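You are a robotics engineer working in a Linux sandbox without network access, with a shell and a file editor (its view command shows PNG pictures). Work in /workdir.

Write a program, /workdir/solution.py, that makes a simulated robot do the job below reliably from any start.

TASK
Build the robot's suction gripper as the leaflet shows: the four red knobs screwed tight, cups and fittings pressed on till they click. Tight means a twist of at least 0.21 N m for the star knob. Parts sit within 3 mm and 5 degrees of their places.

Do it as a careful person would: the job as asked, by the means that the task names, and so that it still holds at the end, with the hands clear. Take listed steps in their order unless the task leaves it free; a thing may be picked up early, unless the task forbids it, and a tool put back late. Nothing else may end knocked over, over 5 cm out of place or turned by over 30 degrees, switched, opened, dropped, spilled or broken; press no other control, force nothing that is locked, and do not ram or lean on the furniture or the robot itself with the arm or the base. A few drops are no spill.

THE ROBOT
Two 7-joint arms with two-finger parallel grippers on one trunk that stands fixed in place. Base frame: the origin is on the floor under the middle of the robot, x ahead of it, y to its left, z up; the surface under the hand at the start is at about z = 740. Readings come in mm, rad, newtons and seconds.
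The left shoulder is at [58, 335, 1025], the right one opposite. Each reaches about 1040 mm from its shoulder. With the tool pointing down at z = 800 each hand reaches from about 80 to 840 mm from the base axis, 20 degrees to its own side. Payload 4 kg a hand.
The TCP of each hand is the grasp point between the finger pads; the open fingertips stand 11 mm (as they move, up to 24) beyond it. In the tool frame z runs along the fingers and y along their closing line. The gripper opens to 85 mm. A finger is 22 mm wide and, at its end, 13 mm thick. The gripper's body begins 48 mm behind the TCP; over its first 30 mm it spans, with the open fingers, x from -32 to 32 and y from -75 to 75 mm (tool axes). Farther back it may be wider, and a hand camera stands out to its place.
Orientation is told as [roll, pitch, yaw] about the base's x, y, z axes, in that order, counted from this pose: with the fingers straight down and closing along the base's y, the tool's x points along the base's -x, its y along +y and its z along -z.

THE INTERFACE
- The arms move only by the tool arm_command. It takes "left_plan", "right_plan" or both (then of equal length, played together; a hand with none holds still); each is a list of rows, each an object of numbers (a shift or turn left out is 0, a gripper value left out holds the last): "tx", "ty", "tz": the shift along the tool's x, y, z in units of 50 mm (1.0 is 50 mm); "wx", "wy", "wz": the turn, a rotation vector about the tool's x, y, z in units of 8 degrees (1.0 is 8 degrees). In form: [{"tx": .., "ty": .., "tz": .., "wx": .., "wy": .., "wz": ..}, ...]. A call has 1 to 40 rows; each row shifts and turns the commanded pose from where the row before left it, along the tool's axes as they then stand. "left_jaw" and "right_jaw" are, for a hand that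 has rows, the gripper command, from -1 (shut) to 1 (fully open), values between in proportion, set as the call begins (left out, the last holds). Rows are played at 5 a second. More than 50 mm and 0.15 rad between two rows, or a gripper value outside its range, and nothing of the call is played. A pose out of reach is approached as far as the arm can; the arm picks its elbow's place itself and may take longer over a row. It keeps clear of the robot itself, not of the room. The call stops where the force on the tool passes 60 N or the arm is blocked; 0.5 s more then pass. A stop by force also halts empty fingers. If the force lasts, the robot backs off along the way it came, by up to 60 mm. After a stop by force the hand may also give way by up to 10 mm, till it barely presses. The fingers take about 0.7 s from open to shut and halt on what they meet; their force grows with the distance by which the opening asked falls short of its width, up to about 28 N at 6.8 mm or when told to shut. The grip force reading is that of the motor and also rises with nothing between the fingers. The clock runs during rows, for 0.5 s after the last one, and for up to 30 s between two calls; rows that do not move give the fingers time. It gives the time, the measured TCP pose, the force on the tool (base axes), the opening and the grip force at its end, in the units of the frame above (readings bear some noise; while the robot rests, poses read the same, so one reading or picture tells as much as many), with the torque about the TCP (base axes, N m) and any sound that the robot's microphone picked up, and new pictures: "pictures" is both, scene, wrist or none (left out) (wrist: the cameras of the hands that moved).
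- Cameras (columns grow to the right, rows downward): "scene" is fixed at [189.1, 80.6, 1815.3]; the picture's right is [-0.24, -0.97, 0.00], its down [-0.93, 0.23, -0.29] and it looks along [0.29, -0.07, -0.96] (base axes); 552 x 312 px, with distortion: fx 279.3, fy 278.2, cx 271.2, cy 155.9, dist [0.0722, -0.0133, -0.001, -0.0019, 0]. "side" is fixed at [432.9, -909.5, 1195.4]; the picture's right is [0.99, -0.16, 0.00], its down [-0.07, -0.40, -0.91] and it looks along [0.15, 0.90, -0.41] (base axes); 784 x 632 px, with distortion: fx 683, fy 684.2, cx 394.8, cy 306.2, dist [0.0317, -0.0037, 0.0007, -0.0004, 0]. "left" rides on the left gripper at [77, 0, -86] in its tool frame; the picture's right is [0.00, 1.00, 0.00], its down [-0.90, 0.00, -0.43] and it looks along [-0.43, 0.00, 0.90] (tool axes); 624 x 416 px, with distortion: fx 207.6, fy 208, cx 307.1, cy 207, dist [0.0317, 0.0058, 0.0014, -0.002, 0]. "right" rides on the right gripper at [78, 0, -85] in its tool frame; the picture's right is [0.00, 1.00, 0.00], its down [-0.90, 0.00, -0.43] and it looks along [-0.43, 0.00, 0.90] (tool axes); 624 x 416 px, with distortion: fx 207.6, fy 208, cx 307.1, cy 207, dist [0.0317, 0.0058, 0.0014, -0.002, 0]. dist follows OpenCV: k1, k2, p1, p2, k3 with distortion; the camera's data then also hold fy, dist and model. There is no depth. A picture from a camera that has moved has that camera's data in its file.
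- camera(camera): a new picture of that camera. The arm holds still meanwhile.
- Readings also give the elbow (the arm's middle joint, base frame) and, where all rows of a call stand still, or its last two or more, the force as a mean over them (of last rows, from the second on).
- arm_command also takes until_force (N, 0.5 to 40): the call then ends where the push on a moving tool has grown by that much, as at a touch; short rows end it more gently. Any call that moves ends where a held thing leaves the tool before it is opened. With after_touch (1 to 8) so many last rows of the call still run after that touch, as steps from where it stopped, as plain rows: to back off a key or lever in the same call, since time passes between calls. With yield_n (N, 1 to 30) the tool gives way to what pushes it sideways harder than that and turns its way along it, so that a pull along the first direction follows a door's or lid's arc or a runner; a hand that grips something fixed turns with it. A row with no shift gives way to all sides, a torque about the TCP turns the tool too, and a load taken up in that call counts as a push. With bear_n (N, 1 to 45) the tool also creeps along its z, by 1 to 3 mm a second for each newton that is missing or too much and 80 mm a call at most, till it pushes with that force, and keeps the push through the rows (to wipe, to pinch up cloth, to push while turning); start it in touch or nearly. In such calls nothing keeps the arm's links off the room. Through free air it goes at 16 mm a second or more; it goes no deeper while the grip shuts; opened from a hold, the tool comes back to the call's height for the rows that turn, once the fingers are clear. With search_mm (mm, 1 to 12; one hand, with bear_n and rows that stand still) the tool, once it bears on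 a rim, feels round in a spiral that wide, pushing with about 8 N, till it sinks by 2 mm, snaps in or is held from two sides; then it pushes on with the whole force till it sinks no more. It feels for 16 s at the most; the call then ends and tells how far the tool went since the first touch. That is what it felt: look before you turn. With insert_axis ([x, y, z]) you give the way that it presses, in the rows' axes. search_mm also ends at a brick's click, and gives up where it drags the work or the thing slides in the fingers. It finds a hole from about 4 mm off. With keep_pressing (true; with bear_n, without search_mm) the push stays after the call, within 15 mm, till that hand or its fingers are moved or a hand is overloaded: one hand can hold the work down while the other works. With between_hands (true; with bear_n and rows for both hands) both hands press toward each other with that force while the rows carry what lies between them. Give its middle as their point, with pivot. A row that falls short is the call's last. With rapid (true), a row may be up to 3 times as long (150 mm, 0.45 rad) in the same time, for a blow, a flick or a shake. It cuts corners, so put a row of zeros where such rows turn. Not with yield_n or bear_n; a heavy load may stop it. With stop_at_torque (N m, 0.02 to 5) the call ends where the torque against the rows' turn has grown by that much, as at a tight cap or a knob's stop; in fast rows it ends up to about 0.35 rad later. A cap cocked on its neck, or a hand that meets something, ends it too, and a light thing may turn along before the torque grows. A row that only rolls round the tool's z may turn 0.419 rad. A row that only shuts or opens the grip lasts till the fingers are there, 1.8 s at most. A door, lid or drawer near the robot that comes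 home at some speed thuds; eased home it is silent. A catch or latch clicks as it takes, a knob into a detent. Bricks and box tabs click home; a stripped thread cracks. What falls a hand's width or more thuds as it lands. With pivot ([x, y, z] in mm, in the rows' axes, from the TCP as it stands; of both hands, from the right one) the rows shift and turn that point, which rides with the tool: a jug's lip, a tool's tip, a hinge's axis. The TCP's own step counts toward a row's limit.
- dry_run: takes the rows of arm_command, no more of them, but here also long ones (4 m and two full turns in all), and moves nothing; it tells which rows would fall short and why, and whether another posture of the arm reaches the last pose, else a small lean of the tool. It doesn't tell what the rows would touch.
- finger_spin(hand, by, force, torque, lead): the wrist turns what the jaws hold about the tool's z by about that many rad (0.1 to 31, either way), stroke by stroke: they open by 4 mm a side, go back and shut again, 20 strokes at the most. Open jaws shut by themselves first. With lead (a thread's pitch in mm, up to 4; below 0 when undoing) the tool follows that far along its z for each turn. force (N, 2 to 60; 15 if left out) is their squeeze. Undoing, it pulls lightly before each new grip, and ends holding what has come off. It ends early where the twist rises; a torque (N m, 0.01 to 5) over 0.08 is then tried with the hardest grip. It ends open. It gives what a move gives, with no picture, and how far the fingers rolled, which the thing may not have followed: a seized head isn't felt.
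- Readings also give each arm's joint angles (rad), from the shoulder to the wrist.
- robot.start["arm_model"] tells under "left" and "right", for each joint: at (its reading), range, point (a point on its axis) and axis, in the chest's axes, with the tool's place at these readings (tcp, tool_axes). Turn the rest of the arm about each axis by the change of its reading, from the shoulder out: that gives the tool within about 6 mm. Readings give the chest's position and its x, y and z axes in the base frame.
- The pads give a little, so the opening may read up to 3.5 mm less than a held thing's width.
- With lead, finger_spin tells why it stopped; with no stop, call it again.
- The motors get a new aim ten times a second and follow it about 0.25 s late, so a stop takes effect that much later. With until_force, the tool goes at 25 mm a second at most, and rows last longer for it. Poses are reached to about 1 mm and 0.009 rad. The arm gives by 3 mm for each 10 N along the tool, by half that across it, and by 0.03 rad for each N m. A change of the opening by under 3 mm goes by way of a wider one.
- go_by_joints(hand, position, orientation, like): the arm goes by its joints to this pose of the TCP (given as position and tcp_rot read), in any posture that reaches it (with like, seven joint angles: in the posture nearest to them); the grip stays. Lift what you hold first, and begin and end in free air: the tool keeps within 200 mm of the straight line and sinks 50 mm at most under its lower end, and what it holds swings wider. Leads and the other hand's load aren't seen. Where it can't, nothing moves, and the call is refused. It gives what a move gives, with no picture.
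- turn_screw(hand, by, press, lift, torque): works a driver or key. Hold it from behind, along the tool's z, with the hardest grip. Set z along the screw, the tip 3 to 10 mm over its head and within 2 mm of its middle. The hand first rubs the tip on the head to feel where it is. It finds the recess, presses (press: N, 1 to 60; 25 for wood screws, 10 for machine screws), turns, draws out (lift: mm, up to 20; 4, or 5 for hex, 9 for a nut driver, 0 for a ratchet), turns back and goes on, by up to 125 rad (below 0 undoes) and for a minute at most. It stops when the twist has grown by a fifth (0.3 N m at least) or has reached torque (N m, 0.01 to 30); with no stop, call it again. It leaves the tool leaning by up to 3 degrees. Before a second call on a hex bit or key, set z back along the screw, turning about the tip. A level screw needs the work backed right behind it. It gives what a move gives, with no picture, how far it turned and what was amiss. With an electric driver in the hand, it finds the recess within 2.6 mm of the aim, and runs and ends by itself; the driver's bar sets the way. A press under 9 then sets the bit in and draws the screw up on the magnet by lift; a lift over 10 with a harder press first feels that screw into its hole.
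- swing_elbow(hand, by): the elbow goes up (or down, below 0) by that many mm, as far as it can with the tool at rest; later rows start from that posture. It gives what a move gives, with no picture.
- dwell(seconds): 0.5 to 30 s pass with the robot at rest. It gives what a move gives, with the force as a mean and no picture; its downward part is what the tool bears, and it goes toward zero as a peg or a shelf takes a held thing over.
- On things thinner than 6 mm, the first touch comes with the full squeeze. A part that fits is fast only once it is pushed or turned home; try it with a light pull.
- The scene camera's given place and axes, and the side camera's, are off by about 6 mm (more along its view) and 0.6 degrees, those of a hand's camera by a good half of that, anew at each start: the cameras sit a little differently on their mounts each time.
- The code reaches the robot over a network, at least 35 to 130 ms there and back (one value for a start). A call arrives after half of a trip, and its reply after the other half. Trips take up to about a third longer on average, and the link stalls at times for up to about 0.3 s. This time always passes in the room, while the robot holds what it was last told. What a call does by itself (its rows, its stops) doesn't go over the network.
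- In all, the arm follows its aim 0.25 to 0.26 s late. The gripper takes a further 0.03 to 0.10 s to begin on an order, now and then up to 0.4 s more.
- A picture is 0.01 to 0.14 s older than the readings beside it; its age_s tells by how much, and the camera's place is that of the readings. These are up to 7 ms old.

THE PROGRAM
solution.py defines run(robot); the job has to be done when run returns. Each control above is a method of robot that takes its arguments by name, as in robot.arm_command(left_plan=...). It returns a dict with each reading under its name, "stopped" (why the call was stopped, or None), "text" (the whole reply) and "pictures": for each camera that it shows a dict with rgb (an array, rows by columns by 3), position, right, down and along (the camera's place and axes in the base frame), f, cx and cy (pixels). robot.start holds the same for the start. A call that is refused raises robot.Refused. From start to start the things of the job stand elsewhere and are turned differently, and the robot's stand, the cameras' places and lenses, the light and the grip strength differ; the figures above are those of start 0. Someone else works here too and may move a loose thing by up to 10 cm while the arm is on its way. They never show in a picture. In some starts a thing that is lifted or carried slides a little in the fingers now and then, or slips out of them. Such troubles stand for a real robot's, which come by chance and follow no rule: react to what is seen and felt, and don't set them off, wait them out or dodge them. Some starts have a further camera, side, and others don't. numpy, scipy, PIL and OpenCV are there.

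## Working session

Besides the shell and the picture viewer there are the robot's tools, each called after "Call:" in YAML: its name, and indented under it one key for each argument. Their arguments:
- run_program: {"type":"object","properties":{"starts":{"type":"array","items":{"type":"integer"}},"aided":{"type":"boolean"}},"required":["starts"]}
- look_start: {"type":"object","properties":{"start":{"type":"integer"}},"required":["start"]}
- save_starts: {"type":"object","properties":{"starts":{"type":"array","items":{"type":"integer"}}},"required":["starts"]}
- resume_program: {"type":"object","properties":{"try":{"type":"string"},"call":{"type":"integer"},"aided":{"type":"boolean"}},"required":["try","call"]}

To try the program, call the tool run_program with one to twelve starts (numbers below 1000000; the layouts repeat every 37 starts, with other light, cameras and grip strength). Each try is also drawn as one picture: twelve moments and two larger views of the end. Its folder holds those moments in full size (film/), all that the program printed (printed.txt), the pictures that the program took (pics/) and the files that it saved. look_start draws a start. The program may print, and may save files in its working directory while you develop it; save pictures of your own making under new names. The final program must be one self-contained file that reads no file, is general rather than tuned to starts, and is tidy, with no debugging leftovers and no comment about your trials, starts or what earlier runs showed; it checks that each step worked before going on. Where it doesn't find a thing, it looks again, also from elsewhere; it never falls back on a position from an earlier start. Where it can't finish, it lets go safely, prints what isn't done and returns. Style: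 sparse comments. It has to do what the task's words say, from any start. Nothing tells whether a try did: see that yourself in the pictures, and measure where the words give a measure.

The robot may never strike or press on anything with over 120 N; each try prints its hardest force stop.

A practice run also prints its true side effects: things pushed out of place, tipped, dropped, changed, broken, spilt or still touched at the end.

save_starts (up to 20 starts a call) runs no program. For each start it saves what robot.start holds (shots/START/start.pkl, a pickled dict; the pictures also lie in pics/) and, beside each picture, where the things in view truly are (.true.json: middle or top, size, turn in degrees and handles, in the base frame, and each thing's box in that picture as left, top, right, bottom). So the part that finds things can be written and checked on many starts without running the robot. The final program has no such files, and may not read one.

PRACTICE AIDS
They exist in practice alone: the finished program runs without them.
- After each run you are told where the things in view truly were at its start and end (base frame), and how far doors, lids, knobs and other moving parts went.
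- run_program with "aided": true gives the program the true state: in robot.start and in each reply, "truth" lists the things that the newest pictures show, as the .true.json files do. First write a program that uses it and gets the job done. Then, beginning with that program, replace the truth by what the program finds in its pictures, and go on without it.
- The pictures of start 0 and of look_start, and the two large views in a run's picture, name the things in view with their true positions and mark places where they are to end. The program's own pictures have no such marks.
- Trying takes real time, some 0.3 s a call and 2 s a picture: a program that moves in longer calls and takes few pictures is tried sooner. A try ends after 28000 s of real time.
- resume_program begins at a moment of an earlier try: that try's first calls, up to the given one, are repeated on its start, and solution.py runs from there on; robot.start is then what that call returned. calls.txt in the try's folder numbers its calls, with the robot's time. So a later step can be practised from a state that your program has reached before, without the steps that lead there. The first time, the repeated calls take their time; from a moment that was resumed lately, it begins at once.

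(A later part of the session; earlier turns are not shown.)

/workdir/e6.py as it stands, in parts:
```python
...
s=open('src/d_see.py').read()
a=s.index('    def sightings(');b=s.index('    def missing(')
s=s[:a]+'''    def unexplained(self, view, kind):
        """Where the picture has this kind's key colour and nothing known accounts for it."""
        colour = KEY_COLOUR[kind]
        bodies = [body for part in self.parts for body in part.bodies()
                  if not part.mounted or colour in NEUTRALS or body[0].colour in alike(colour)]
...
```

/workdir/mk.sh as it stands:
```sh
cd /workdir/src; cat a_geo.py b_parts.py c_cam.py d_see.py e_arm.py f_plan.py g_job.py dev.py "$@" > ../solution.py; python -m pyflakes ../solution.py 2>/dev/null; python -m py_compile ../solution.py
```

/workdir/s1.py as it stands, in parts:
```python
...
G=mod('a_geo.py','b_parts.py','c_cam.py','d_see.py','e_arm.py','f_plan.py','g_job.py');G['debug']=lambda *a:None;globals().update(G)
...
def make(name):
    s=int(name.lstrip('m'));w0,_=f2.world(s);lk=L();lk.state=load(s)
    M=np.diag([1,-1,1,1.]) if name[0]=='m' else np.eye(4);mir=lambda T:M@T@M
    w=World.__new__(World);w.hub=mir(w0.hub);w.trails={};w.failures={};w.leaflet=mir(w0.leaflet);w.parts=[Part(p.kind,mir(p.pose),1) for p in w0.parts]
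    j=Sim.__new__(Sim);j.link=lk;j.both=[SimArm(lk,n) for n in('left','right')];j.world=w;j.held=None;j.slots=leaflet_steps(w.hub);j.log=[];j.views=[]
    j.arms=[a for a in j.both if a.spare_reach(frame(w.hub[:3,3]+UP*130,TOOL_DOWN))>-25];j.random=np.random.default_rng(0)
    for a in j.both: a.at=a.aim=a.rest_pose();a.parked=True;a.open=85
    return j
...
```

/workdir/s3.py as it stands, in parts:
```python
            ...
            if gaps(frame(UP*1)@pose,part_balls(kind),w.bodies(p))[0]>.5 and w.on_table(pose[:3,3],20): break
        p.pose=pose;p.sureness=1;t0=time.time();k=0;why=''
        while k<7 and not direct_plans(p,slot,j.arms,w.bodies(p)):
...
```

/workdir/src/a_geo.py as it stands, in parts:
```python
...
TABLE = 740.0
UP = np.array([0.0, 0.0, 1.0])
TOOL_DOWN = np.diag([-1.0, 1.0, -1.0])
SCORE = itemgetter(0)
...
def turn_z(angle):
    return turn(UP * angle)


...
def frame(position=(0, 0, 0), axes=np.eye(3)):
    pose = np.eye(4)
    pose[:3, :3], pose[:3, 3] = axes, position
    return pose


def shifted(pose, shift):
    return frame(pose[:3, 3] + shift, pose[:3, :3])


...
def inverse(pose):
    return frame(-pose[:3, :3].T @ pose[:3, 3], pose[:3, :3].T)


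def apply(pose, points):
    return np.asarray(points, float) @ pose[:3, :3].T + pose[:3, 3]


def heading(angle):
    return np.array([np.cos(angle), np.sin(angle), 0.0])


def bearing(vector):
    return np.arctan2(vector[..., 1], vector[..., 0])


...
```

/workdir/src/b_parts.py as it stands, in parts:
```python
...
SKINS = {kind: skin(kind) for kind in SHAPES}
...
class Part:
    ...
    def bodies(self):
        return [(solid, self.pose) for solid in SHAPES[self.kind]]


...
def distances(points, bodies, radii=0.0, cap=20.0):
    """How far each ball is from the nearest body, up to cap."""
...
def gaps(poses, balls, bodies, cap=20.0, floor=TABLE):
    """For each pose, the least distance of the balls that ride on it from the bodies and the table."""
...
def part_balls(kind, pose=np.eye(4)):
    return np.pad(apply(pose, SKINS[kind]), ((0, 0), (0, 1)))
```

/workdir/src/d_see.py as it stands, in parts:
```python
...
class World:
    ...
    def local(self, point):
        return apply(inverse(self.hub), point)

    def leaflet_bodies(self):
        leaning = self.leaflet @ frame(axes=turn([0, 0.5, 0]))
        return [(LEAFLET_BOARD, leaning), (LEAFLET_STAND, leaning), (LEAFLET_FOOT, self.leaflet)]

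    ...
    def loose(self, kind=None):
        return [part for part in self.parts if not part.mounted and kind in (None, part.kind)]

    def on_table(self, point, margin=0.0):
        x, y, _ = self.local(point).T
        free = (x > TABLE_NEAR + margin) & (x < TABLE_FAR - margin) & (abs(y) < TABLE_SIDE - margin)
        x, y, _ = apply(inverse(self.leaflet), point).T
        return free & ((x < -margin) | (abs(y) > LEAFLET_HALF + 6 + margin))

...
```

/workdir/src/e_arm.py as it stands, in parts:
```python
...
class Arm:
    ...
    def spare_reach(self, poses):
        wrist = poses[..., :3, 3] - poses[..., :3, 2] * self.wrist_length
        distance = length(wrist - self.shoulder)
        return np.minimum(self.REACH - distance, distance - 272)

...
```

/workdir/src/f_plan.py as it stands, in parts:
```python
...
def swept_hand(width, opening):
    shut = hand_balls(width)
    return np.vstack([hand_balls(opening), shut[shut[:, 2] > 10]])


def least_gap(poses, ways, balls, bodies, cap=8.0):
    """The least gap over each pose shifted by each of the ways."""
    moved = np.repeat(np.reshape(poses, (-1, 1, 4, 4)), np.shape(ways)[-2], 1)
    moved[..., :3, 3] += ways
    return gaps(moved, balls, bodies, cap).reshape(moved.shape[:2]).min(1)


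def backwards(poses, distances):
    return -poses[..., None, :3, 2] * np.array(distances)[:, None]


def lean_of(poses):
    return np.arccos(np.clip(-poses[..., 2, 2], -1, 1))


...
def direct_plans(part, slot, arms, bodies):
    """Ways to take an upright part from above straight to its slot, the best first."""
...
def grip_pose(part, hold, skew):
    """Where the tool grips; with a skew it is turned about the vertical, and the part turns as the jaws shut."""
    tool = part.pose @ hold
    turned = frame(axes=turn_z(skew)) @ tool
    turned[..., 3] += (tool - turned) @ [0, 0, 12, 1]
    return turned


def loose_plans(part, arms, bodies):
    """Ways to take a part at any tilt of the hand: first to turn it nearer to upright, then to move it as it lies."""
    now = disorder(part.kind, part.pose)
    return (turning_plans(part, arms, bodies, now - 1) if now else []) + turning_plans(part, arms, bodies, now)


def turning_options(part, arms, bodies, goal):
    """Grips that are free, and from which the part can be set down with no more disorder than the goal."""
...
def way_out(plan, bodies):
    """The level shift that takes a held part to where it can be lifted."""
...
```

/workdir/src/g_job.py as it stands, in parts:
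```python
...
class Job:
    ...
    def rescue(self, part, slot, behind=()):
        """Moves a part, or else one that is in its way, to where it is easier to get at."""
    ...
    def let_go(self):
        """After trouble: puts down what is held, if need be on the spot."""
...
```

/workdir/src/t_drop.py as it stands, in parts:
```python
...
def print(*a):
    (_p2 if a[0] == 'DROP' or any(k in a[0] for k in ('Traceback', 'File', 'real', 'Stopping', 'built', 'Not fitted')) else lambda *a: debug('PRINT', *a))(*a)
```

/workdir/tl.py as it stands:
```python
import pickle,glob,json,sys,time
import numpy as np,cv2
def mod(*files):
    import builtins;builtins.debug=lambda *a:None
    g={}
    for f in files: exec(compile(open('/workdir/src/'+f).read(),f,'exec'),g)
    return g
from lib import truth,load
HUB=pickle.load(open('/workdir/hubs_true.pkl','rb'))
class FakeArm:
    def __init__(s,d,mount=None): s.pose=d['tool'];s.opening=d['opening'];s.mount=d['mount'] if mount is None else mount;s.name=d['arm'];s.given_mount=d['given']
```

```bash
cd /workdir; cat > s5.py <<'EOF'
# a part shifted by up to 100 mm (and turned): can it still be got at?  s5.py seed n
from s1 import *
rng=np.random.default_rng(int(sys.argv[1]));G['print']=lambda m:None;bad=0;N=int(sys.argv[2]);hard=0
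for n in range(N):
    lay=int(rng.integers(37));j=make(str(lay));w=j.world
    far=lambda p:min(distances([p.middle],w.leaflet_bodies(),cap=300.)[0],max(a.spare_reach(frame(p.middle,TOOL_DOWN)) for a in j.arms)+80)
    p=sorted(w.parts,key=far)[int(rng.integers(3))];slot=next(s for s in j.slots if s.kind==p.kind);old=p.pose;best=[]
    while len(best)<5:
        pose=shifted(old,heading(rng.uniform(0,6.3))*rng.uniform(60,100))@frame(axes=turn_z(rng.uniform(-.8,.8)))
        p.pose=pose
        if gaps(frame(UP*1)@pose,part_balls(p.kind),[b for b in w.bodies(p) if b[0].colour!='white'])[0]>.5 and w.on_table(apply(pose,SKINS[p.kind]),-2).all(): best.append((far(p),pose))
        elif rng.random()<.01: best.append((1e9,old))
    p.pose=pose=min(best,key=SCORE)[1];k=0;why='';t0=time.time()
    while k<6 and not direct_plans(p,slot,j.arms,w.bodies(p)):
        k+=1;p.sureness=1
        try: j.rescue(p,slot)
        except Trouble as t: p.failures+=1;why=str(t)[-14:];j.let_go()
    hard+=k>0
    if k>1: print(lay,p.kind,k,why,'local',w.local(pose[:3,3]),'leaflet',apply(inverse(w.leaflet),pose[:3,3]),'%.0f'%np.degrees(bearing((inverse(w.leaflet)@pose)[:3,0])),'spare',[round(a.spare_reach(frame(pose[:3,3],TOOL_DOWN))) for a in j.both],'%.0fs'%(time.time()-t0),flush=True)
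print('hard',hard,'of',N)
EOF
cat > s6.py <<'EOF'
from s1 import *
j=make('33');w=j.world;p=w.loose('boom')[0];p.pose=frame((666,-855,TABLE),turn_z(np.radians(87)));slot=j.slots[0]
for k in range(3):
    P=loose_plans(p,j.arms,w.bodies(p));print([(round(q.cost,1),q.skew,round(np.degrees(lean_of(p.pose@q.hold)))) for q in P]);p.failures+=1
j.rescue(p,slot);print(w.local(p.middle),j.log)
EOF
python s6.py; (timeout 500 python s5.py 1 60 > o1.txt 2>&1 &); timeout 500 python s5.py 2 60; cat o1.txt
```

```text
[]
[]
[]
8 boom 6 nnot be got at local [204. 137.   0.] leaflet [-26. 137.   0.] -86 spare [-7, -123] 33s
hard 23 of 60
36 boom 5 nnot be got at local [217. 190.   0.] leaflet [-28. 190.   0.] 88 spare [10, -226] 30sTraceback (most recent call last):
  File "/workdir/s6.py", line 5, in <module>
    j.rescue(p,slot);print(w.local(p.middle),j.log)
    ~~~~~~~~^^^^^^^^
  File "g_job.py", line 293, in rescue
Trouble: the boom cannot be got at
```

```bash
cd /workdir; cat o1.txt; cat > s6.py <<'EOF'
from s1 import *
j=make('33');w=j.world;p=w.loose('boom')[0];p.pose=frame((666,-855,TABLE),turn_z(np.radians(87)));slot=j.slots[0]
print(apply(inverse(w.leaflet),p.middle),[a.name for a in j.arms],j.both[1].shoulder,j.both[1].wrist_length)
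B=w.bodies(p);O=sorted(turning_options(p,j.arms,B,0),key=lambda q:q.cost);print(len(O))
for q in O[::max(len(O)//12,1)]:
    tool=grip_pose(p,q.hold,q.skew);gap=least_gap(tool,backwards(tool,(0,12,25,45,70)),swept_hand(q.width,q.opening),B)[0]
    print(round(q.cost,1),q.skew,round(np.degrees(lean_of(tool))),q.hold[:3,3],'%.1f'%gap,way_out(q,B),'%.0f'%q.arm.spare_reach(tool))
O=list(turning_options(p,j.arms,[],0));print(len(O),{(q.skew,round(np.degrees(lean_of(p.pose@q.hold)))) for q in O})
EOF
python s6.py
```

```text
36 boom 5 nnot be got at local [217. 190.   0.] leaflet [-28. 190.   0.] 88 spare [10, -226] 30s
30 boom 6 nnot be got at local [260. 249.   0.] leaflet [  2. 249.   0.] -119 spare [-92, -275] 17s
[  82. -181.    9.] ['right'] [  58. -335. 1025.] 309.50003231017604
0
100 {(0, 30), (0, 20), (0.45, 10), (0.85, 60), (0.85, 20), (0.85, 50), (0.45, 60), (0.85, 40), (0, 60), (0.45, 50), (0, 50), (0.45, 40), (0, 40), (0.45, 30), (0.85, 30), (0.45, 20), (0.85, 10)}
```

```bash
cd /workdir; cat f2.py | head -20; sed -i "s/^print(apply(inverse(w.leaflet)/print(w.local(w.leaflet[:3,3]));w.leaflet=w.hub@frame((254,74,0),turn_z(np.radians(3.5)));print(apply(inverse(w.leaflet)/" s6.py; python s6.py; cat o1.txt
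```

```text
from tl import *
globals().update(mod('a_geo.py','b_parts.py','c_cam.py','d_see.py','e_arm.py','f_plan.py'))
np.set_printoptions(suppress=True,precision=1,linewidth=200)
y,l=yaw_and_lean(tool_axes(2.2,[.5,.7,0]));assert abs(y-2.2)<1e-6 and abs(l[1]-.7)<1e-6
class L: pass
def world(s):
    st=load(s);lk=L();lk.state=st;arms=[Arm(lk,n) for n in('left','right')]
    h=HUB[s];w=World.__new__(World);w.hub=frame((h[0],h[1],740),turn_z(h[2]));w.parts=[];w.trails={};w.failures={}
    for t in truth(s):
        k=[k for k in COUNTS if k in t['name']]
        if k: w.parts.append(Part(k[0],resting(k[0],turn_z(np.radians(t['yaw'])),*t['centre'][:2])))
    w.leaflet=w.hub@frame((max(230,max(w.local(p.middle)[0] for p in w.parts)+45),0,0))
    return w,arms
if __name__=='__main__':
  for s in map(int,sys.argv[1:]):
    w,arms=world(s);slots=leaflet_steps(w.hub);t0=time.time()
    print(s,end=' ')
    waiting=list(w.parts);built=[(so,w.hub) for so in HUB_TOP+HUB_FOOT]+w.leaflet_bodies();out=[];bl=[]
    for sl in slots:
        opts=sorted([p for p in waiting if p.kind==sl.kind],key=lambda p:length(p.middle-sl.pose[:3,3]))
[284.   0.   0.]
[  97. -261.    9.] ['right'] [  58. -335. 1025.] 309.50003231017604
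0
100 {(0, 30), (0, 20), (0.45, 10), (0.85, 60), (0.85, 20), (0.85, 50), (0.45, 60), (0.85, 40), (0, 60), (0.45, 50), (0, 50), (0.45, 40), (0, 40), (0.45, 30), (0.85, 30), (0.45, 20), (0.85, 10)}
36 boom 5 nnot be got at local [217. 190.   0.] leaflet [-28. 190.   0.] 88 spare [10, -226] 30s
30 boom 6 nnot be got at local [260. 249.   0.] leaflet [  2. 249.   0.] -119 spare [-92, -275] 17s
hard 28 of 60
```

```bash
cd /workdir; for r in runs/02[0-4]_*; do grep '^####' $r/log.txt | awk -v r=${r#runs/} '/PRINT DROP [a-z]+ \[/{d=$2} /PRINT forget/{f=$0; sub(/.*forget /,"",f)} /slipped out/{ if($2-d>12) {w=1; s=r " " f}} w&&/PRINT found/{g=$0; sub(/.*found /,"",g); print s " -> " g; w=0} END{if(w) print s " -> none"}'; done | sed -E 's/(\.[0-9]*)//g; s/  +/ /g'
```

```text
020_start21 -> none
021_start44 knob [ 15 249 10 ] -> knob [185 132 12] 0
021_start49 filter [ 59 -143 21 ] -> filter [ -10 -104 13] 0
021_start49 filter [ -10 -105 13] -> filter [ -34 -294 13] 0
023_start101 knob [-49 321 10 ] -> knob [ 30 256 10 ] 0
023_start101 cup [195 229 15 ] -> cup [217 231 15 ] 0
023_start101 ejector [-134 221 20 ] -> ejector [-133 224 20 ] 0
023_start107 silencer [ 112 -241 13] -> silencer [ 108 -230 8] 0
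023_start112 boom [113 448 9] -> boom [116 452 11 ] 0
023_start112 ejector [ 276 -281 20 ] -> ejector [ 1 250 20 ] 0
023_start113 boom [ -85 -376 9 ] -> boom [ 27 -195 9 ] 0
024_start112 boom [171 192 9 ] -> boom [189 219 11 ] 0
024_start112 cup [-67 271 15 ] -> cup [122 199 15 ] 0
024_start112 cup [115 196 19] -> cup [101 220 19] 0
024_start112 cup [-136 200 15] -> cup [-62 126 15 ] 0
024_start113 boom [-131 181 9 ] -> boom [-111 132 9] 0
024_start113 boom [ -85 -374 9] -> boom [ -52 -338 9 ] 0
024_start113 cup [ 13 -425 15 ] -> cup [ -69 -238 19] 0
024_start113 sensor [ 31 -329 23 ] -> sensor [ 33 -329 23 ] 0
024_start113 sensor [ 22 -279 23] -> sensor [ 32 -265 9] 0
024_start118 cup [ 94 -397 15 ] -> cup [-10 261 15 ] 0
```

```bash
cd /workdir; (timeout 560 python s1.py 2 21 35 17 > o1.txt 2>&1 &); timeout 560 python s3.py 5 1 boom,cup,silencer; cat o1.txt; sh mk.sh
```

```text
boom (90, 0) 3/11s
boom (-90, 0) 2/6s
boom (180, -9) 2/5s
boom (0, 90) 1/2s
boom (0, -90) 1/3s
boom (0, 38) 1/4s
boom (0, -38) 1/2s
boom (90, 38) 2/6s
boom (90, -38) 2/8s
boom (180, 38) 2/6s
boom (180, -38) 2/7s
boom (-90, 38) 2/8s
boom (-90, -38) 7(31 [-33, 298] ay for the arm)/23s
cup (180, 0) 2/7s
cup (60, 0) 1/2s
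cup (90, 0) 2/6s
silencer (91.5, 0) 4/28s
silencer (180, 0) 2/5s
2 ok 24s eje:r kno:r kno:r kno:r/30 RAKE(knob 2.6) boo:r kno:r ................
21 ok 59s kno:r/20 boo:r/30 kno:l RAKE(cup 5.3) boo:l RAKE(cup 2.7) boo:r cup:r cup:r/20 ................
35 ok 21s cup:r boo:r fil:l/20 RAKE(silencer 3.0) boo:r ................
17 ok 17s kno:l/20 kno:l/20 cup:r/60 RAKE(cup 3.0) boo:l cup:l ................
```

```bash
cd /workdir; sed -e "s/G\['print'\]=lambda m:None/G['print']=print/" -e "s/p.failures+=1;why=str(t)\[-14:\];j.let_go()/p.failures+=1;why=str(t)[-14:];print(k,t,j.log,[(a.name,w.local(a.aim[:3,3]),np.degrees(lean_of(a.aim)),gaps(a.aim,hand_balls(a.opening),w.bodies()),a.spare_reach(a.aim),a.twist(a.aim)) for a in j.both]);j.let_go()/" -e "s/        p.pose=pose;p.sureness=1;t0/        if spill!=(-90,-38): continue\n        p.pose=pose;p.sureness=1;t0/" s3.py > s7.py; python s7.py 5 1 boom | grep -v '^boom' | cut -c1-330 | head
```

```text
2 there is no clear way for the arm ['boo:l/22'] [('left', array([-31., 344.,  92.]), np.float64(29.999999999999993), array([5.]), np.float64(51.809769587783535), np.float64(-0.13634153854428321)), ('right', array([-230., -635.,  350.]), np.float64(1.4787793334710982e-06), array([20.]), np.float64(148.0074890222793), np.float64(
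3 there is no clear way for the arm ['boo:l/22'] [('left', array([-31., 344.,  92.]), np.float64(29.999999999999993), array([5.]), np.float64(51.809769587783535), np.float64(-0.13634153854428321)), ('right', array([-230., -635.,  350.]), np.float64(1.4787793334710982e-06), array([20.]), np.float64(148.0074890222793), np.float64(
4 there is no clear way for the arm ['boo:l/22'] [('left', array([-31., 344.,  92.]), np.float64(29.999999999999993), array([5.]), np.float64(51.809769587783535), np.float64(-0.13634153854428321)), ('right', array([-230., -635.,  350.]), np.float64(1.4787793334710982e-06), array([20.]), np.float64(148.0074890222793), np.float64(
5 there is no clear way for the arm ['boo:l/22'] [('left', array([-31., 344.,  92.]), np.float64(29.999999999999993), array([5.]), np.float64(51.809769587783535), np.float64(-0.13634153854428321)), ('right', array([-230., -635.,  350.]), np.float64(1.4787793334710982e-06), array([20.]), np.float64(148.0074890222793), np.float64(
6 there is no clear way for the arm ['boo:l/22'] [('left', array([-31., 344.,  92.]), np.float64(29.999999999999993), array([5.]), np.float64(51.809769587783535), np.float64(-0.13634153854428321)), ('right', array([-230., -635.,  350.]), np.float64(1.4787793334710982e-06), array([20.]), np.float64(148.0074890222793), np.float64(
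7 there is no clear way for the arm ['boo:l/22'] [('left', array([-31., 344.,  92.]), np.float64(29.999999999999993), array([5.]), np.float64(51.809769587783535), np.float64(-0.13634153854428321)), ('right', array([-230., -635.,  350.]), np.float64(1.4787793334710982e-06), array([20.]), np.float64(148.0074890222793), np.float64(
```

Call:
run_program:
  starts: [148,149,150,151,152,153,154,155,156,157,158,159]
  aided: true

```text
start 148: the program ran to its end; ended at 1310 s after 593 calls; force stops 0; side effects: none; picture: runs/025_start148/film.png
truly, at the start (base frame, mm): gripper boom middle [399.0, 351.0, 755.0], turned 82.0 degrees; gripper boom middle [451.0, 294.0, 755.0], turned -91.0 degrees; gripper boom middle [552.0, 300.0, 755.0], turned -139.0 degrees; gripper boom middle [669.0, 246.0, 755.0], turned -48.0 degrees; star knob middle [459.0, 135.0, 750.0], turned -123.0 degrees; bellows cup middle [510.0, -376.0, 755.0], turned 62.0 degrees; star knob middle [623.0, 20.0, 750.0], turned -128.0 degrees; bellows cup middle [490.0, -166.0, 755.0], turned -5.0 degrees; star knob middle [561.0, 422.0, 750.0], turned -8.0 degrees; bellows cup middle [664.0, -78.0, 755.0], turned -81.0 degrees; star knob middle [639.0, 138.0, 750.0], turned 114.0 degrees; bellows cup middle [586.0, -134.0, 755.0], turned 2.0 degrees; vacuum filter middle [718.0, -283.0, 761.0], turned -155.0 degrees; vacuum ejector middle [405.0, -87.0, 760.0], turned -37.0 degrees; exhaust silencer middle [451.0, -454.0, 759.0], turned 62.0 degrees; panel sensor middle [440.0, -269.0, 763.0], turned -15.0 degrees
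truly, at the end (base frame, mm): gripper boom middle [432.0, -79.0, 815.0], turned -135.0 degrees; gripper boom middle [430.0, 79.0, 815.0], turned 135.0 degrees; gripper boom middle [588.0, -79.0, 815.0], turned -45.0 degrees; gripper boom middle [589.0, 79.0, 815.0], turned 46.0 degrees; star knob middle [457.0, 53.0, 826.0], turned -71.0 degrees; bellows cup middle [403.0, 107.0, 836.0], turned 123.0 degrees; star knob middle [563.0, -53.0, 826.0], turned 126.0 degrees; bellows cup middle [616.0, -107.0, 836.0], turned -4.0 degrees; star knob middle [457.0, -53.0, 826.0], turned 37.0 degrees; bellows cup middle [616.0, 107.0, 836.0], turned -66.0 degrees; star knob middle [563.0, 53.0, 826.0], turned 110.0 degrees; bellows cup middle [404.0, -107.0, 836.0], turned 14.0 degrees; vacuum filter middle [570.0, 0.0, 821.0], turned -108.0 degrees; vacuum ejector middle [510.0, 0.0, 821.0], turned -90.0 degrees; exhaust silencer middle [510.0, -18.0, 851.0], turned 123.0 degrees; panel sensor middle [450.0, 0.0, 824.0], turned 15.0 degrees
the cup did not click; trying again.
the ejector slid in the fingers; trying again.
The gripper is built.
real 1758 sim 1310 cpu 98

start 149: the program ran to its end; ended at 2206 s after 932 calls; force stops 0; side effects: none; picture: runs/025_start149/film.png
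truly, at the start (base frame, mm): gripper boom middle [265.0, 697.0, 755.0], turned -101.0 degrees; gripper boom middle [399.0, 555.0, 755.0], turned 48.0 degrees; gripper boom middle [583.0, 592.0, 755.0], turned 169.0 degrees; gripper boom middle [473.0, 879.0, 755.0], turned 16.0 degrees; star knob middle [484.0, 707.0, 750.0], turned 33.0 degrees; bellows cup middle [277.0, 506.0, 755.0], turned -96.0 degrees; star knob middle [227.0, 575.0, 750.0], turned 147.0 degrees; bellows cup middle [428.0, 153.0, 755.0], turned -157.0 degrees; star knob middle [280.0, 422.0, 750.0], turned -50.0 degrees; bellows cup middle [368.0, 74.0, 755.0], turned 97.0 degrees; star knob middle [530.0, 537.0, 750.0], turned 157.0 degrees; bellows cup middle [594.0, 395.0, 755.0], turned 101.0 degrees; vacuum filter middle [314.0, -77.0, 761.0], turned -4.0 degrees; vacuum ejector middle [689.0, 121.0, 760.0], turned 179.0 degrees; exhaust silencer middle [497.0, 289.0, 759.0], turned -91.0 degrees; panel sensor middle [407.0, 291.0, 763.0], turned -10.0 degrees
truly, at the end (base frame, mm): gripper boom middle [331.0, 479.0, 815.0], turned 135.0 degrees; gripper boom middle [489.0, 478.0, 815.0], turned 44.0 degrees; gripper boom middle [331.0, 321.0, 815.0], turned -135.0 degrees; gripper boom middle [489.0, 321.0, 815.0], turned -45.0 degrees; star knob middle [357.0, 347.0, 826.0], turned 93.0 degrees; bellows cup middle [304.0, 507.0, 836.0], turned -96.0 degrees; star knob middle [357.0, 453.0, 826.0], turned -135.0 degrees; bellows cup middle [517.0, 293.0, 836.0], turned -142.0 degrees; star knob middle [463.0, 347.0, 826.0], turned 92.0 degrees; bellows cup middle [304.0, 294.0, 836.0], turned 128.0 degrees; star knob middle [463.0, 453.0, 826.0], turned -125.0 degrees;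 bellows cup middle [517.0, 505.0, 836.0], turned 116.0 degrees; vacuum filter middle [470.0, 400.0, 821.0], turned 116.0 degrees; vacuum ejector middle [400.0, 163.0, 760.0], turned -105.0 degrees; exhaust silencer middle [395.0, 146.0, 791.0], turned -45.0 degrees; panel sensor middle [498.0, 98.0, 763.0], turned 19.0 degrees
the silencer did not click; trying again.
no silencer was found; trying again.
    ^^^^^^^^^^^^^^^^^^^^^^^^^^^^^^^
SystemError: time limit

real 2846 sim 2206 cpu 389

start 150: the program ran to its end; ended at 1416 s after 633 calls; force stops 0; side effects: none; picture: runs/025_start150/film.png
truly, at the start (base frame, mm): gripper boom middle [428.0, 82.0, 755.0], turned -131.0 degrees; gripper boom middle [720.0, 273.0, 755.0], turned 84.0 degrees; gripper boom middle [576.0, 269.0, 755.0], turned -112.0 degrees; gripper boom middle [733.0, 17.0, 755.0], turned 55.0 degrees; star knob middle [641.0, -162.0, 750.0], turned 114.0 degrees; bellows cup middle [737.0, -470.0, 755.0], turned 42.0 degrees; star knob middle [445.0, -29.0, 750.0], turned -90.0 degrees; bellows cup middle [615.0, -484.0, 755.0], turned 158.0 degrees; star knob middle [641.0, 30.0, 750.0], turned 20.0 degrees; bellows cup middle [650.0, -374.0, 755.0], turned 136.0 degrees; star knob middle [455.0, -101.0, 750.0], turned -23.0 degrees; bellows cup middle [742.0, -234.0, 755.0], turned 90.0 degrees; vacuum filter middle [737.0, -355.0, 761.0], turned 98.0 degrees; vacuum ejector middle [465.0, -248.0, 760.0], turned 70.0 degrees; exhaust silencer middle [695.0, -281.0, 759.0], turned -25.0 degrees; panel sensor middle [592.0, -430.0, 763.0], turned -171.0 degrees
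truly, at the end (base frame, mm): gripper boom middle [639.0, -179.0, 815.0], turned -45.0 degrees; gripper boom middle [480.0, -180.0, 815.0], turned -135.0 degrees; gripper boom middle [481.0, -21.0, 815.0], turned 135.0 degrees; gripper boom middle [639.0, -22.0, 815.0], turned 45.0 degrees; star knob middle [613.0, -153.0, 826.0], turned -122.0 degrees; bellows cup middle [453.0, -207.0, 836.0], turned 73.0 degrees; star knob middle [507.0, -47.0, 826.0], turned 22.0 degrees; bellows cup middle [453.0, 6.0, 836.0], turned -143.0 degrees; star knob middle [613.0, -47.0, 826.0], turned 107.0 degrees; bellows cup middle [666.0, -206.0, 836.0], turned 151.0 degrees; star knob middle [507.0, -153.0, 826.0], turned 122.0 degrees; bellows cup middle [667.0, 6.0, 836.0], turned 105.0 degrees; vacuum filter middle [620.0, -100.0, 821.0], turned 160.0 degrees; vacuum ejector middle [560.0, -100.0, 821.0], turned -90.0 degrees; exhaust silencer middle [560.0, -118.0, 851.0], turned 20.0 degrees; panel sensor middle [500.0, -100.0, 824.0], turned -126.0 degrees
the knob is not as it was; trying again.
The gripper is built.
real 1881 sim 1416 cpu 108

start 151: the program ran to its end; ended at 1187 s after 524 calls; force stops 0; side effects: none; picture: runs/025_start151/film.png
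truly, at the start (base frame, mm): gripper boom middle [377.0, 395.0, 755.0], turned 50.0 degrees; gripper boom middle [456.0, 227.0, 755.0], turned -154.0 degrees; gripper boom middle [479.0, 499.0, 755.0], turned 26.0 degrees; gripper boom middle [556.0, 359.0, 755.0], turned 169.0 degrees; star knob middle [628.0, 98.0, 750.0], turned 179.0 degrees; bellows cup middle [457.0, -74.0, 755.0], turned -145.0 degrees; star knob middle [365.0, 193.0, 750.0], turned -103.0 degrees; bellows cup middle [528.0, -246.0, 755.0], turned -136.0 degrees; star knob middle [383.0, 142.0, 750.0], turned -66.0 degrees; bellows cup middle [660.0, -16.0, 755.0], turned 171.0 degrees; star knob middle [628.0, 457.0, 750.0], turned 142.0 degrees; bellows cup middle [670.0, -338.0, 755.0], turned 73.0 degrees; vacuum filter middle [603.0, -299.0, 761.0], turned 47.0 degrees; vacuum ejector middle [467.0, -158.0, 760.0], turned 172.0 degrees; exhaust silencer middle [620.0, -171.0, 759.0], turned -3.0 degrees; panel sensor middle [634.0, -73.0, 763.0], turned 166.0 degrees
truly, at the end (base frame, mm): gripper boom middle [589.0, -29.0, 815.0], turned -45.0 degrees; gripper boom middle [588.0, 129.0, 815.0], turned 45.0 degrees; gripper boom middle [431.0, -29.0, 815.0], turned -135.0 degrees; gripper boom middle [431.0, 129.0, 815.0], turned 136.0 degrees; star knob middle [563.0, 103.0, 826.0], turned -62.0 degrees; bellows cup middle [617.0, -56.0, 836.0], turned 170.0 degrees; star knob middle [563.0, -3.0, 826.0], turned -7.0 degrees; bellows cup middle [403.0, 156.0, 836.0], turned -90.0 degrees; star knob middle [457.0, 103.0, 826.0], turned -17.0 degrees; bellows cup middle [616.0, 157.0, 836.0], turned 140.0 degrees; star knob middle [457.0, -3.0, 826.0], turned 162.0 degrees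; bellows cup middle [404.0, -56.0, 836.0], turned 103.0 degrees; vacuum filter middle [570.0, 50.0, 821.0], turned 93.0 degrees; vacuum ejector middle [510.0, 50.0, 821.0], turned -90.0 degrees; exhaust silencer middle [510.0, 32.0, 851.0], turned 13.0 degrees; panel sensor middle [450.0, 50.0, 824.0], turned -163.0 degrees
The gripper is built.
real 1588 sim 1187 cpu 77

start 152: the program ran to its end; ended at 2211 s after 1123 calls; force stops 0; side effects: none; picture: runs/025_start152/film.png
truly, at the start (base frame, mm): gripper boom middle [577.0, 127.0, 755.0], turned 141.0 degrees; gripper boom middle [789.0, -14.0, 755.0], turned -92.0 degrees; gripper boom middle [657.0, 244.0, 755.0], turned 148.0 degrees; gripper boom middle [747.0, 107.0, 755.0], turned 11.0 degrees; star knob middle [705.0, -8.0, 750.0], turned -169.0 degrees; bellows cup middle [710.0, -455.0, 755.0], turned 3.0 degrees; star knob middle [468.0, -16.0, 750.0], turned 178.0 degrees; bellows cup middle [480.0, -415.0, 755.0], turned -151.0 degrees; star knob middle [518.0, -34.0, 750.0], turned 147.0 degrees; bellows cup middle [638.0, -359.0, 755.0], turned 114.0 degrees; star knob middle [716.0, -63.0, 750.0], turned -75.0 degrees; bellows cup middle [690.0, -294.0, 755.0], turned -78.0 degrees; vacuum filter middle [554.0, -305.0, 761.0], turned -71.0 degrees; vacuum ejector middle [537.0, -559.0, 760.0], turned -91.0 degrees; exhaust silencer middle [474.0, -111.0, 759.0], turned 99.0 degrees; panel sensor middle [734.0, -195.0, 763.0], turned 132.0 degrees
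truly, at the end (base frame, mm): gripper boom middle [677.0, -600.0, 755.0], turned -30.0 degrees; gripper boom middle [689.0, -129.0, 815.0], turned -45.0 degrees; gripper boom middle [531.0, 30.0, 815.0], turned 135.0 degrees; gripper boom middle [690.0, 29.0, 815.0], turned 45.0 degrees; star knob middle [699.0, 175.0, 750.0], turned -180.0 degrees; bellows cup middle [710.0, -455.0, 755.0], turned 3.0 degrees; star knob middle [468.0, -16.0, 750.0], turned 178.0 degrees; bellows cup middle [480.0, -415.0, 755.0], turned -151.0 degrees; star knob middle [452.0, 124.0, 750.0], turned 166.0 degrees; bellows cup middle [638.0, -359.0, 755.0], turned 114.0 degrees; star knob middle [551.0, 177.0, 750.0], turned -44.0 degrees; bellows cup middle [690.0, -294.0, 755.0], turned -78.0 degrees; vacuum filter middle [554.0, -305.0, 761.0], turned -71.0 degrees; vacuum ejector middle [537.0, -559.0, 760.0], turned -91.0 degrees; exhaust silencer middle [474.0, -111.0, 759.0], turned 99.0 degrees; panel sensor middle [476.0, -251.0, 763.0], turned 28.0 degrees
the boom did not get behind the knob; trying again.
there is no clear way for the arm; trying again.
there is no clear way for the arm; trying again.
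there is no clear way for the arm; trying again.
    ^^^^^^^^^^^^^^^^^^^^^^^^^^^^^^^
SystemError: time limit

real 2903 sim 2211 cpu 573

start 153: the program ran to its end; ended at 2204 s after 947 calls; force stops 0; side effects: none; picture: runs/025_start153/film.png
truly, at the start (base frame, mm): gripper boom middle [274.0, 313.0, 755.0], turned 87.0 degrees; gripper boom middle [390.0, 331.0, 755.0], turned -36.0 degrees; gripper boom middle [416.0, 191.0, 755.0], turned 47.0 degrees; gripper boom middle [647.0, 257.0, 755.0], turned 50.0 degrees; star knob middle [264.0, 46.0, 750.0], turned 4.0 degrees; bellows cup middle [521.0, -170.0, 755.0], turned -134.0 degrees; star knob middle [301.0, 134.0, 750.0], turned -37.0 degrees; bellows cup middle [269.0, -236.0, 755.0], turned -26.0 degrees; star knob middle [310.0, -67.0, 750.0], turned -10.0 degrees; bellows cup middle [533.0, 9.0, 755.0], turned 133.0 degrees; star knob middle [533.0, 75.0, 750.0], turned -171.0 degrees; bellows cup middle [486.0, -79.0, 755.0], turned 177.0 degrees; vacuum filter middle [372.0, -349.0, 761.0], turned -46.0 degrees; vacuum ejector middle [362.0, -148.0, 760.0], turned 169.0 degrees; exhaust silencer middle [247.0, -83.0, 759.0], turned -128.0 degrees; panel sensor middle [554.0, -393.0, 763.0], turned 23.0 degrees
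truly, at the end (base frame, mm): gripper boom middle [330.0, 80.0, 815.0], turned 135.0 degrees; gripper boom middle [331.0, -78.0, 815.0], turned -135.0 degrees; gripper boom middle [488.0, 79.0, 815.0], turned 45.0 degrees; gripper boom middle [489.0, -79.0, 815.0], turned -45.0 degrees; star knob middle [357.0, 53.0, 826.0], turned 32.0 degrees; bellows cup middle [516.0, -106.0, 836.0], turned -149.0 degrees; star knob middle [357.0, -53.0, 826.0], turned 18.0 degrees; bellows cup middle [302.0, 107.0, 836.0], turned 5.0 degrees; star knob middle [463.0, -53.0, 826.0], turned 52.0 degrees; bellows cup middle [516.0, 107.0, 836.0], turned 179.0 degrees; star knob middle [463.0, 53.0, 826.0], turned -72.0 degrees; bellows cup middle [303.0, -106.0, 836.0], turned 163.0 degrees; vacuum filter middle [470.0, 0.0, 821.0], turned 15.0 degrees; vacuum ejector middle [397.0, -197.0, 760.0], turned -127.0 degrees; exhaust silencer middle [386.0, -212.0, 791.0], turned -137.0 degrees; panel sensor middle [554.0, -393.0, 763.0], turned 23.0 degrees
the silencer did not click; trying again.
the silencer was not gripped; trying again.
no silencer was found; trying again.
there is no clear way for the arm; trying again.
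no silencer was found; trying again.
    ^^^^^^^^^^^^^^^^^^^^^^^^^^^^^^^
SystemError: time limit

real 2800 sim 2204 cpu 337

start 154: the program ran to its end; ended at 1256 s after 540 calls; force stops 0; side effects: none; picture: runs/025_start154/film.png
truly, at the start (base frame, mm): gripper boom middle [400.0, 280.0, 755.0], turned 139.0 degrees; gripper boom middle [368.0, 69.0, 755.0], turned 50.0 degrees; gripper boom middle [642.0, 172.0, 755.0], turned -73.0 degrees; gripper boom middle [706.0, 397.0, 755.0], turned 39.0 degrees; star knob middle [538.0, 302.0, 750.0], turned 77.0 degrees; bellows cup middle [477.0, -204.0, 755.0], turned 17.0 degrees; star knob middle [381.0, -37.0, 750.0], turned 70.0 degrees; bellows cup middle [571.0, -386.0, 755.0], turned 45.0 degrees; star knob middle [713.0, 187.0, 750.0], turned -62.0 degrees; bellows cup middle [554.0, -149.0, 755.0], turned 43.0 degrees; star knob middle [528.0, 354.0, 750.0], turned -37.0 degrees; bellows cup middle [466.0, -85.0, 755.0], turned 34.0 degrees; vacuum filter middle [685.0, -10.0, 761.0], turned 139.0 degrees; vacuum ejector middle [720.0, -142.0, 760.0], turned -46.0 degrees; exhaust silencer middle [401.0, -312.0, 759.0], turned -91.0 degrees; panel sensor middle [481.0, -312.0, 763.0], turned -126.0 degrees
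truly, at the end (base frame, mm): gripper boom middle [589.0, -79.0, 815.0], turned -45.0 degrees; gripper boom middle [431.0, 79.0, 815.0], turned 135.0 degrees; gripper boom middle [589.0, 79.0, 815.0], turned 45.0 degrees; gripper boom middle [431.0, -80.0, 815.0], turned -134.0 degrees; star knob middle [457.0, 53.0, 826.0], turned 171.0 degrees; bellows cup middle [403.0, 106.0, 836.0], turned 48.0 degrees; star knob middle [563.0, -53.0, 826.0], turned -133.0 degrees; bellows cup middle [403.0, -108.0, 836.0], turned 91.0 degrees; star knob middle [563.0, 53.0, 826.0], turned -12.0 degrees; bellows cup middle [616.0, 107.0, 836.0], turned 104.0 degrees; star knob middle [457.0, -53.0, 826.0], turned -31.0 degrees; bellows cup middle [617.0, -106.0, 836.0], turned 19.0 degrees; vacuum filter middle [570.0, 0.0, 821.0], turned 169.0 degrees; vacuum ejector middle [510.0, 0.0, 821.0], turned -90.0 degrees; exhaust silencer middle [510.0, -18.0, 851.0], turned -61.0 degrees; panel sensor middle [450.0, 0.0, 824.0], turned -96.0 degrees
the boom slipped out of the fingers; trying again.
the ejector is not as it was; trying again.
The gripper is built.
real 1649 sim 1256 cpu 93

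start 155: the program ran to its end; ended at 1228 s after 511 calls; force stops 0; side effects: none; picture: runs/025_start155/film.png
truly, at the start (base frame, mm): gripper boom middle [808.0, 334.0, 755.0], turned 49.0 degrees; gripper boom middle [717.0, 311.0, 755.0], turned 106.0 degrees; gripper boom middle [485.0, 267.0, 755.0], turned 176.0 degrees; gripper boom middle [743.0, 169.0, 755.0], turned -133.0 degrees; star knob middle [461.0, 199.0, 750.0], turned 173.0 degrees; bellows cup middle [747.0, -60.0, 755.0], turned 171.0 degrees; star knob middle [484.0, -25.0, 750.0], turned 136.0 degrees; bellows cup middle [584.0, -327.0, 755.0], turned -159.0 degrees; star knob middle [598.0, -128.0, 750.0], turned 96.0 degrees; bellows cup middle [703.0, -397.0, 755.0], turned -126.0 degrees; star knob middle [731.0, 25.0, 750.0], turned 86.0 degrees; bellows cup middle [462.0, -339.0, 755.0], turned 89.0 degrees; vacuum filter middle [679.0, -195.0, 761.0], turned 69.0 degrees; vacuum ejector middle [497.0, -204.0, 760.0], turned -151.0 degrees; exhaust silencer middle [613.0, -212.0, 759.0], turned 96.0 degrees; panel sensor middle [608.0, -268.0, 763.0], turned -152.0 degrees
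truly, at the end (base frame, mm): gripper boom middle [530.0, -80.0, 815.0], turned -135.0 degrees; gripper boom middle [690.0, -79.0, 815.0], turned -45.0 degrees; gripper boom middle [531.0, 78.0, 815.0], turned 135.0 degrees; gripper boom middle [688.0, 79.0, 815.0], turned 46.0 degrees; star knob middle [557.0, 53.0, 826.0], turned -98.0 degrees; bellows cup middle [716.0, 107.0, 836.0], turned -83.0 degrees; star knob middle [663.0, -53.0, 826.0], turned -75.0 degrees; bellows cup middle [717.0, -107.0, 836.0], turned -143.0 degrees; star knob middle [663.0, 53.0, 826.0], turned -110.0 degrees; bellows cup middle [503.0, -108.0, 836.0], turned -95.0 degrees; star knob middle [557.0, -53.0, 826.0], turned 166.0 degrees; bellows cup middle [503.0, 106.0, 836.0], turned 134.0 degrees; vacuum filter middle [670.0, 0.0, 821.0], turned 114.0 degrees; vacuum ejector middle [610.0, 0.0, 821.0], turned -90.0 degrees; exhaust silencer middle [610.0, -18.0, 851.0], turned 97.0 degrees; panel sensor middle [550.0, 0.0, 824.0], turned -121.0 degrees
The gripper is built.
real 1628 sim 1228 cpu 85

start 156: the program ran to its end; ended at 2209 s after 929 calls; force stops 0; side effects: none; picture: runs/025_start156/film.png
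truly, at the start (base frame, mm): gripper boom middle [494.0, 301.0, 755.0], turned 48.0 degrees; gripper boom middle [634.0, 319.0, 755.0], turned 3.0 degrees; gripper boom middle [732.0, 230.0, 755.0], turned -123.0 degrees; gripper boom middle [705.0, 427.0, 755.0], turned -51.0 degrees; star knob middle [474.0, -5.0, 750.0], turned 26.0 degrees; bellows cup middle [442.0, -201.0, 755.0], turned -158.0 degrees; star knob middle [602.0, 206.0, 750.0], turned 176.0 degrees; bellows cup middle [683.0, -470.0, 755.0], turned -145.0 degrees; star knob middle [396.0, 188.0, 750.0], turned -81.0 degrees; bellows cup middle [592.0, -221.0, 755.0], turned 23.0 degrees; star knob middle [558.0, 136.0, 750.0], turned 49.0 degrees; bellows cup middle [435.0, -115.0, 755.0], turned 172.0 degrees; vacuum filter middle [680.0, -373.0, 761.0], turned 30.0 degrees; vacuum ejector middle [409.0, -337.0, 760.0], turned -163.0 degrees; exhaust silencer middle [626.0, -126.0, 759.0], turned 135.0 degrees; panel sensor middle [536.0, -354.0, 763.0], turned -83.0 degrees
truly, at the end (base frame, mm): gripper boom middle [481.0, 78.0, 815.0], turned 135.0 degrees; gripper boom middle [639.0, -79.0, 815.0], turned -45.0 degrees; gripper boom middle [639.0, 78.0, 815.0], turned 45.0 degrees; gripper boom middle [482.0, -79.0, 815.0], turned -135.0 degrees; star knob middle [507.0, 53.0, 826.0], turned 53.0 degrees; bellows cup middle [453.0, 106.0, 836.0], turned -127.0 degrees; star knob middle [613.0, -53.0, 826.0], turned -127.0 degrees; bellows cup middle [454.0, -107.0, 836.0], turned -101.0 degrees; star knob middle [507.0, -53.0, 826.0], turned -65.0 degrees; bellows cup middle [667.0, 106.0, 836.0], turned -171.0 degrees; star knob middle [613.0, 53.0, 826.0], turned 162.0 degrees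; bellows cup middle [666.0, -107.0, 836.0], turned 172.0 degrees; vacuum filter middle [620.0, 0.0, 821.0], turned 89.0 degrees; vacuum ejector middle [561.0, -186.0, 760.0], turned -124.0 degrees; exhaust silencer middle [551.0, -201.0, 791.0], turned 86.0 degrees; panel sensor middle [536.0, -354.0, 763.0], turned -83.0 degrees
the knob was not gripped; trying again.
the silencer did not click; trying again.
the silencer is not as it was; trying again.
the silencer was not gripped; trying again.
no silencer was found; trying again.
the silencer is not as it was; trying again.
the silencer was not gripped; trying again.
    ^^^^^^^^^^^^^^^^^^^^^^^^^^^^^^^
SystemError: time limit

real 2822 sim 2209 cpu 361

start 157: the program ran to its end; ended at 1474 s after 684 calls; force stops 0; side effects: none; picture: runs/025_start157/film.png
truly, at the start (base frame, mm): gripper boom middle [501.0, 322.0, 755.0], turned 173.0 degrees; gripper boom middle [530.0, 440.0, 755.0], turned 28.0 degrees; gripper boom middle [321.0, 524.0, 755.0], turned 115.0 degrees; gripper boom middle [634.0, 367.0, 755.0], turned 88.0 degrees; star knob middle [389.0, 330.0, 750.0], turned -2.0 degrees; bellows cup middle [406.0, -110.0, 755.0], turned -80.0 degrees; star knob middle [352.0, 74.0, 750.0], turned -57.0 degrees; bellows cup middle [588.0, -81.0, 755.0], turned 93.0 degrees; star knob middle [342.0, 177.0, 750.0], turned -91.0 degrees; bellows cup middle [367.0, -14.0, 755.0], turned 79.0 degrees; star knob middle [569.0, 84.0, 750.0], turned -98.0 degrees; bellows cup middle [605.0, 159.0, 755.0], turned 115.0 degrees; vacuum filter middle [591.0, -17.0, 761.0], turned -113.0 degrees; vacuum ejector middle [316.0, -132.0, 760.0], turned -70.0 degrees; exhaust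 silencer middle [637.0, 67.0, 759.0], turned -73.0 degrees; panel sensor middle [586.0, -137.0, 763.0], turned -88.0 degrees
truly, at the end (base frame, mm): gripper boom middle [539.0, 229.0, 815.0], turned 45.0 degrees; gripper boom middle [381.0, 71.0, 815.0], turned -135.0 degrees; gripper boom middle [381.0, 229.0, 815.0], turned 135.0 degrees; gripper boom middle [540.0, 70.0, 815.0], turned -45.0 degrees; star knob middle [513.0, 203.0, 826.0], turned 124.0 degrees; bellows cup middle [354.0, 43.0, 836.0], turned -79.0 degrees; star knob middle [513.0, 97.0, 826.0], turned 137.0 degrees; bellows cup middle [567.0, 43.0, 836.0], turned 93.0 degrees; star knob middle [407.0, 203.0, 826.0], turned -179.0 degrees; bellows cup middle [354.0, 256.0, 836.0], turned 109.0 degrees; star knob middle [407.0, 97.0, 826.0], turned -27.0 degrees; bellows cup middle [567.0, 257.0, 836.0], turned 131.0 degrees; vacuum filter middle [520.0, 150.0, 821.0], turned -158.0 degrees; vacuum ejector middle [460.0, 150.0, 821.0], turned -90.0 degrees; exhaust silencer middle [460.0, 132.0, 851.0], turned -73.0 degrees; panel sensor middle [400.0, 150.0, 824.0], turned -73.0 degrees
the knob slipped out of the fingers; trying again.
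the knob is not as it was; trying again.
the knob slipped out of the fingers; trying again.
The gripper is built.
real 1993 sim 1474 cpu 135

start 158: the program ran to its end; ended at 1523 s after 652 calls; force stops 0; side effects: none; picture: runs/025_start158/film.png
truly, at the start (base frame, mm): gripper boom middle [515.0, 146.0, 755.0], turned -106.0 degrees; gripper boom middle [830.0, 276.0, 755.0], turned 115.0 degrees; gripper boom middle [535.0, 395.0, 755.0], turned -98.0 degrees; gripper boom middle [612.0, 152.0, 755.0], turned -4.0 degrees; star knob middle [746.0, 83.0, 750.0], turned -139.0 degrees; bellows cup middle [502.0, -198.0, 755.0], turned -133.0 degrees; star knob middle [439.0, 314.0, 750.0], turned 40.0 degrees; bellows cup middle [453.0, -414.0, 755.0], turned -154.0 degrees; star knob middle [512.0, 19.0, 750.0], turned -156.0 degrees; bellows cup middle [559.0, -496.0, 755.0], turned 154.0 degrees; star knob middle [695.0, 267.0, 750.0], turned 56.0 degrees; bellows cup middle [759.0, 16.0, 755.0], turned -111.0 degrees; vacuum filter middle [805.0, -202.0, 761.0], turned -30.0 degrees; vacuum ejector middle [490.0, -306.0, 760.0], turned -87.0 degrees; exhaust silencer middle [509.0, -101.0, 759.0], turned -68.0 degrees; panel sensor middle [671.0, -354.0, 763.0], turned -16.0 degrees
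truly, at the end (base frame, mm): gripper boom middle [689.0, -129.0, 815.0], turned -45.0 degrees; gripper boom middle [531.0, -130.0, 815.0], turned -135.0 degrees; gripper boom middle [531.0, 29.0, 815.0], turned 135.0 degrees; gripper boom middle [689.0, 30.0, 815.0], turned 46.0 degrees; star knob middle [663.0, 3.0, 826.0], turned -53.0 degrees; bellows cup middle [503.0, 56.0, 836.0], turned -88.0 degrees; star knob middle [557.0, -103.0, 826.0], turned 110.0 degrees; bellows cup middle [717.0, -156.0, 836.0], turned -123.0 degrees; star knob middle [663.0, -103.0, 826.0], turned -52.0 degrees; bellows cup middle [503.0, -158.0, 836.0], turned -161.0 degrees; star knob middle [557.0, 3.0, 826.0], turned 109.0 degrees; bellows cup middle [716.0, 58.0, 836.0], turned -110.0 degrees; vacuum filter middle [670.0, -50.0, 821.0], turned 15.0 degrees; vacuum ejector middle [610.0, -50.0, 821.0], turned -90.0 degrees; exhaust silencer middle [610.0, -68.0, 851.0], turned -48.0 degrees; panel sensor middle [550.0, -50.0, 824.0], turned 29.0 degrees
the silencer is not as it was; trying again.
there is no clear way for the arm; trying again.
there is no place to set the cup down.
there is no place to set the cup down.
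The gripper is built.
real 1972 sim 1522 cpu 121

start 159: the program ran to its end; ended at 1376 s after 590 calls; force stops 0; side effects: none; picture: runs/025_start159/film.png
truly, at the start (base frame, mm): gripper boom middle [351.0, 307.0, 755.0], turned -49.0 degrees; gripper boom middle [660.0, 61.0, 755.0], turned -124.0 degrees; gripper boom middle [375.0, 10.0, 755.0], turned -91.0 degrees; gripper boom middle [482.0, 377.0, 755.0], turned 97.0 degrees; star knob middle [495.0, 51.0, 750.0], turned 27.0 degrees; bellows cup middle [636.0, -450.0, 755.0], turned 24.0 degrees; star knob middle [582.0, 188.0, 750.0], turned -41.0 degrees; bellows cup middle [691.0, -82.0, 755.0], turned -4.0 degrees; star knob middle [472.0, 191.0, 750.0], turned -180.0 degrees; bellows cup middle [565.0, -236.0, 755.0], turned 89.0 degrees; star knob middle [411.0, -115.0, 750.0], turned 67.0 degrees; bellows cup middle [439.0, -42.0, 755.0], turned -100.0 degrees; vacuum filter middle [459.0, -452.0, 761.0], turned 20.0 degrees; vacuum ejector middle [398.0, -529.0, 760.0], turned -145.0 degrees; exhaust silencer middle [512.0, -550.0, 759.0], turned -78.0 degrees; panel sensor middle [346.0, -191.0, 763.0], turned -77.0 degrees
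truly, at the end (base frame, mm): gripper boom middle [431.0, -21.0, 815.0], turned 135.0 degrees; gripper boom middle [589.0, -21.0, 815.0], turned 45.0 degrees; gripper boom middle [589.0, -179.0, 815.0], turned -45.0 degrees; gripper boom middle [430.0, -179.0, 815.0], turned -136.0 degrees; star knob middle [563.0, -47.0, 826.0], turned 156.0 degrees; bellows cup middle [402.0, -206.0, 836.0], turned 63.0 degrees; star knob middle [457.0, -153.0, 826.0], turned 38.0 degrees; bellows cup middle [616.0, 7.0, 836.0], turned 12.0 degrees; star knob middle [457.0, -47.0, 826.0], turned -98.0 degrees; bellows cup middle [616.0, -207.0, 836.0], turned 29.0 degrees; star knob middle [563.0, -153.0, 826.0], turned -176.0 degrees; bellows cup middle [404.0, 6.0, 836.0], turned -94.0 degrees; vacuum filter middle [570.0, -100.0, 821.0], turned 95.0 degrees; vacuum ejector middle [510.0, -100.0, 821.0], turned -90.0 degrees; exhaust silencer middle [510.0, -118.0, 851.0], turned -32.0 degrees; panel sensor middle [450.0, -100.0, 824.0], turned -62.0 degrees
the boom slipped out of the fingers; trying again.
The gripper is built.
real 1845 sim 1376 cpu 109
```

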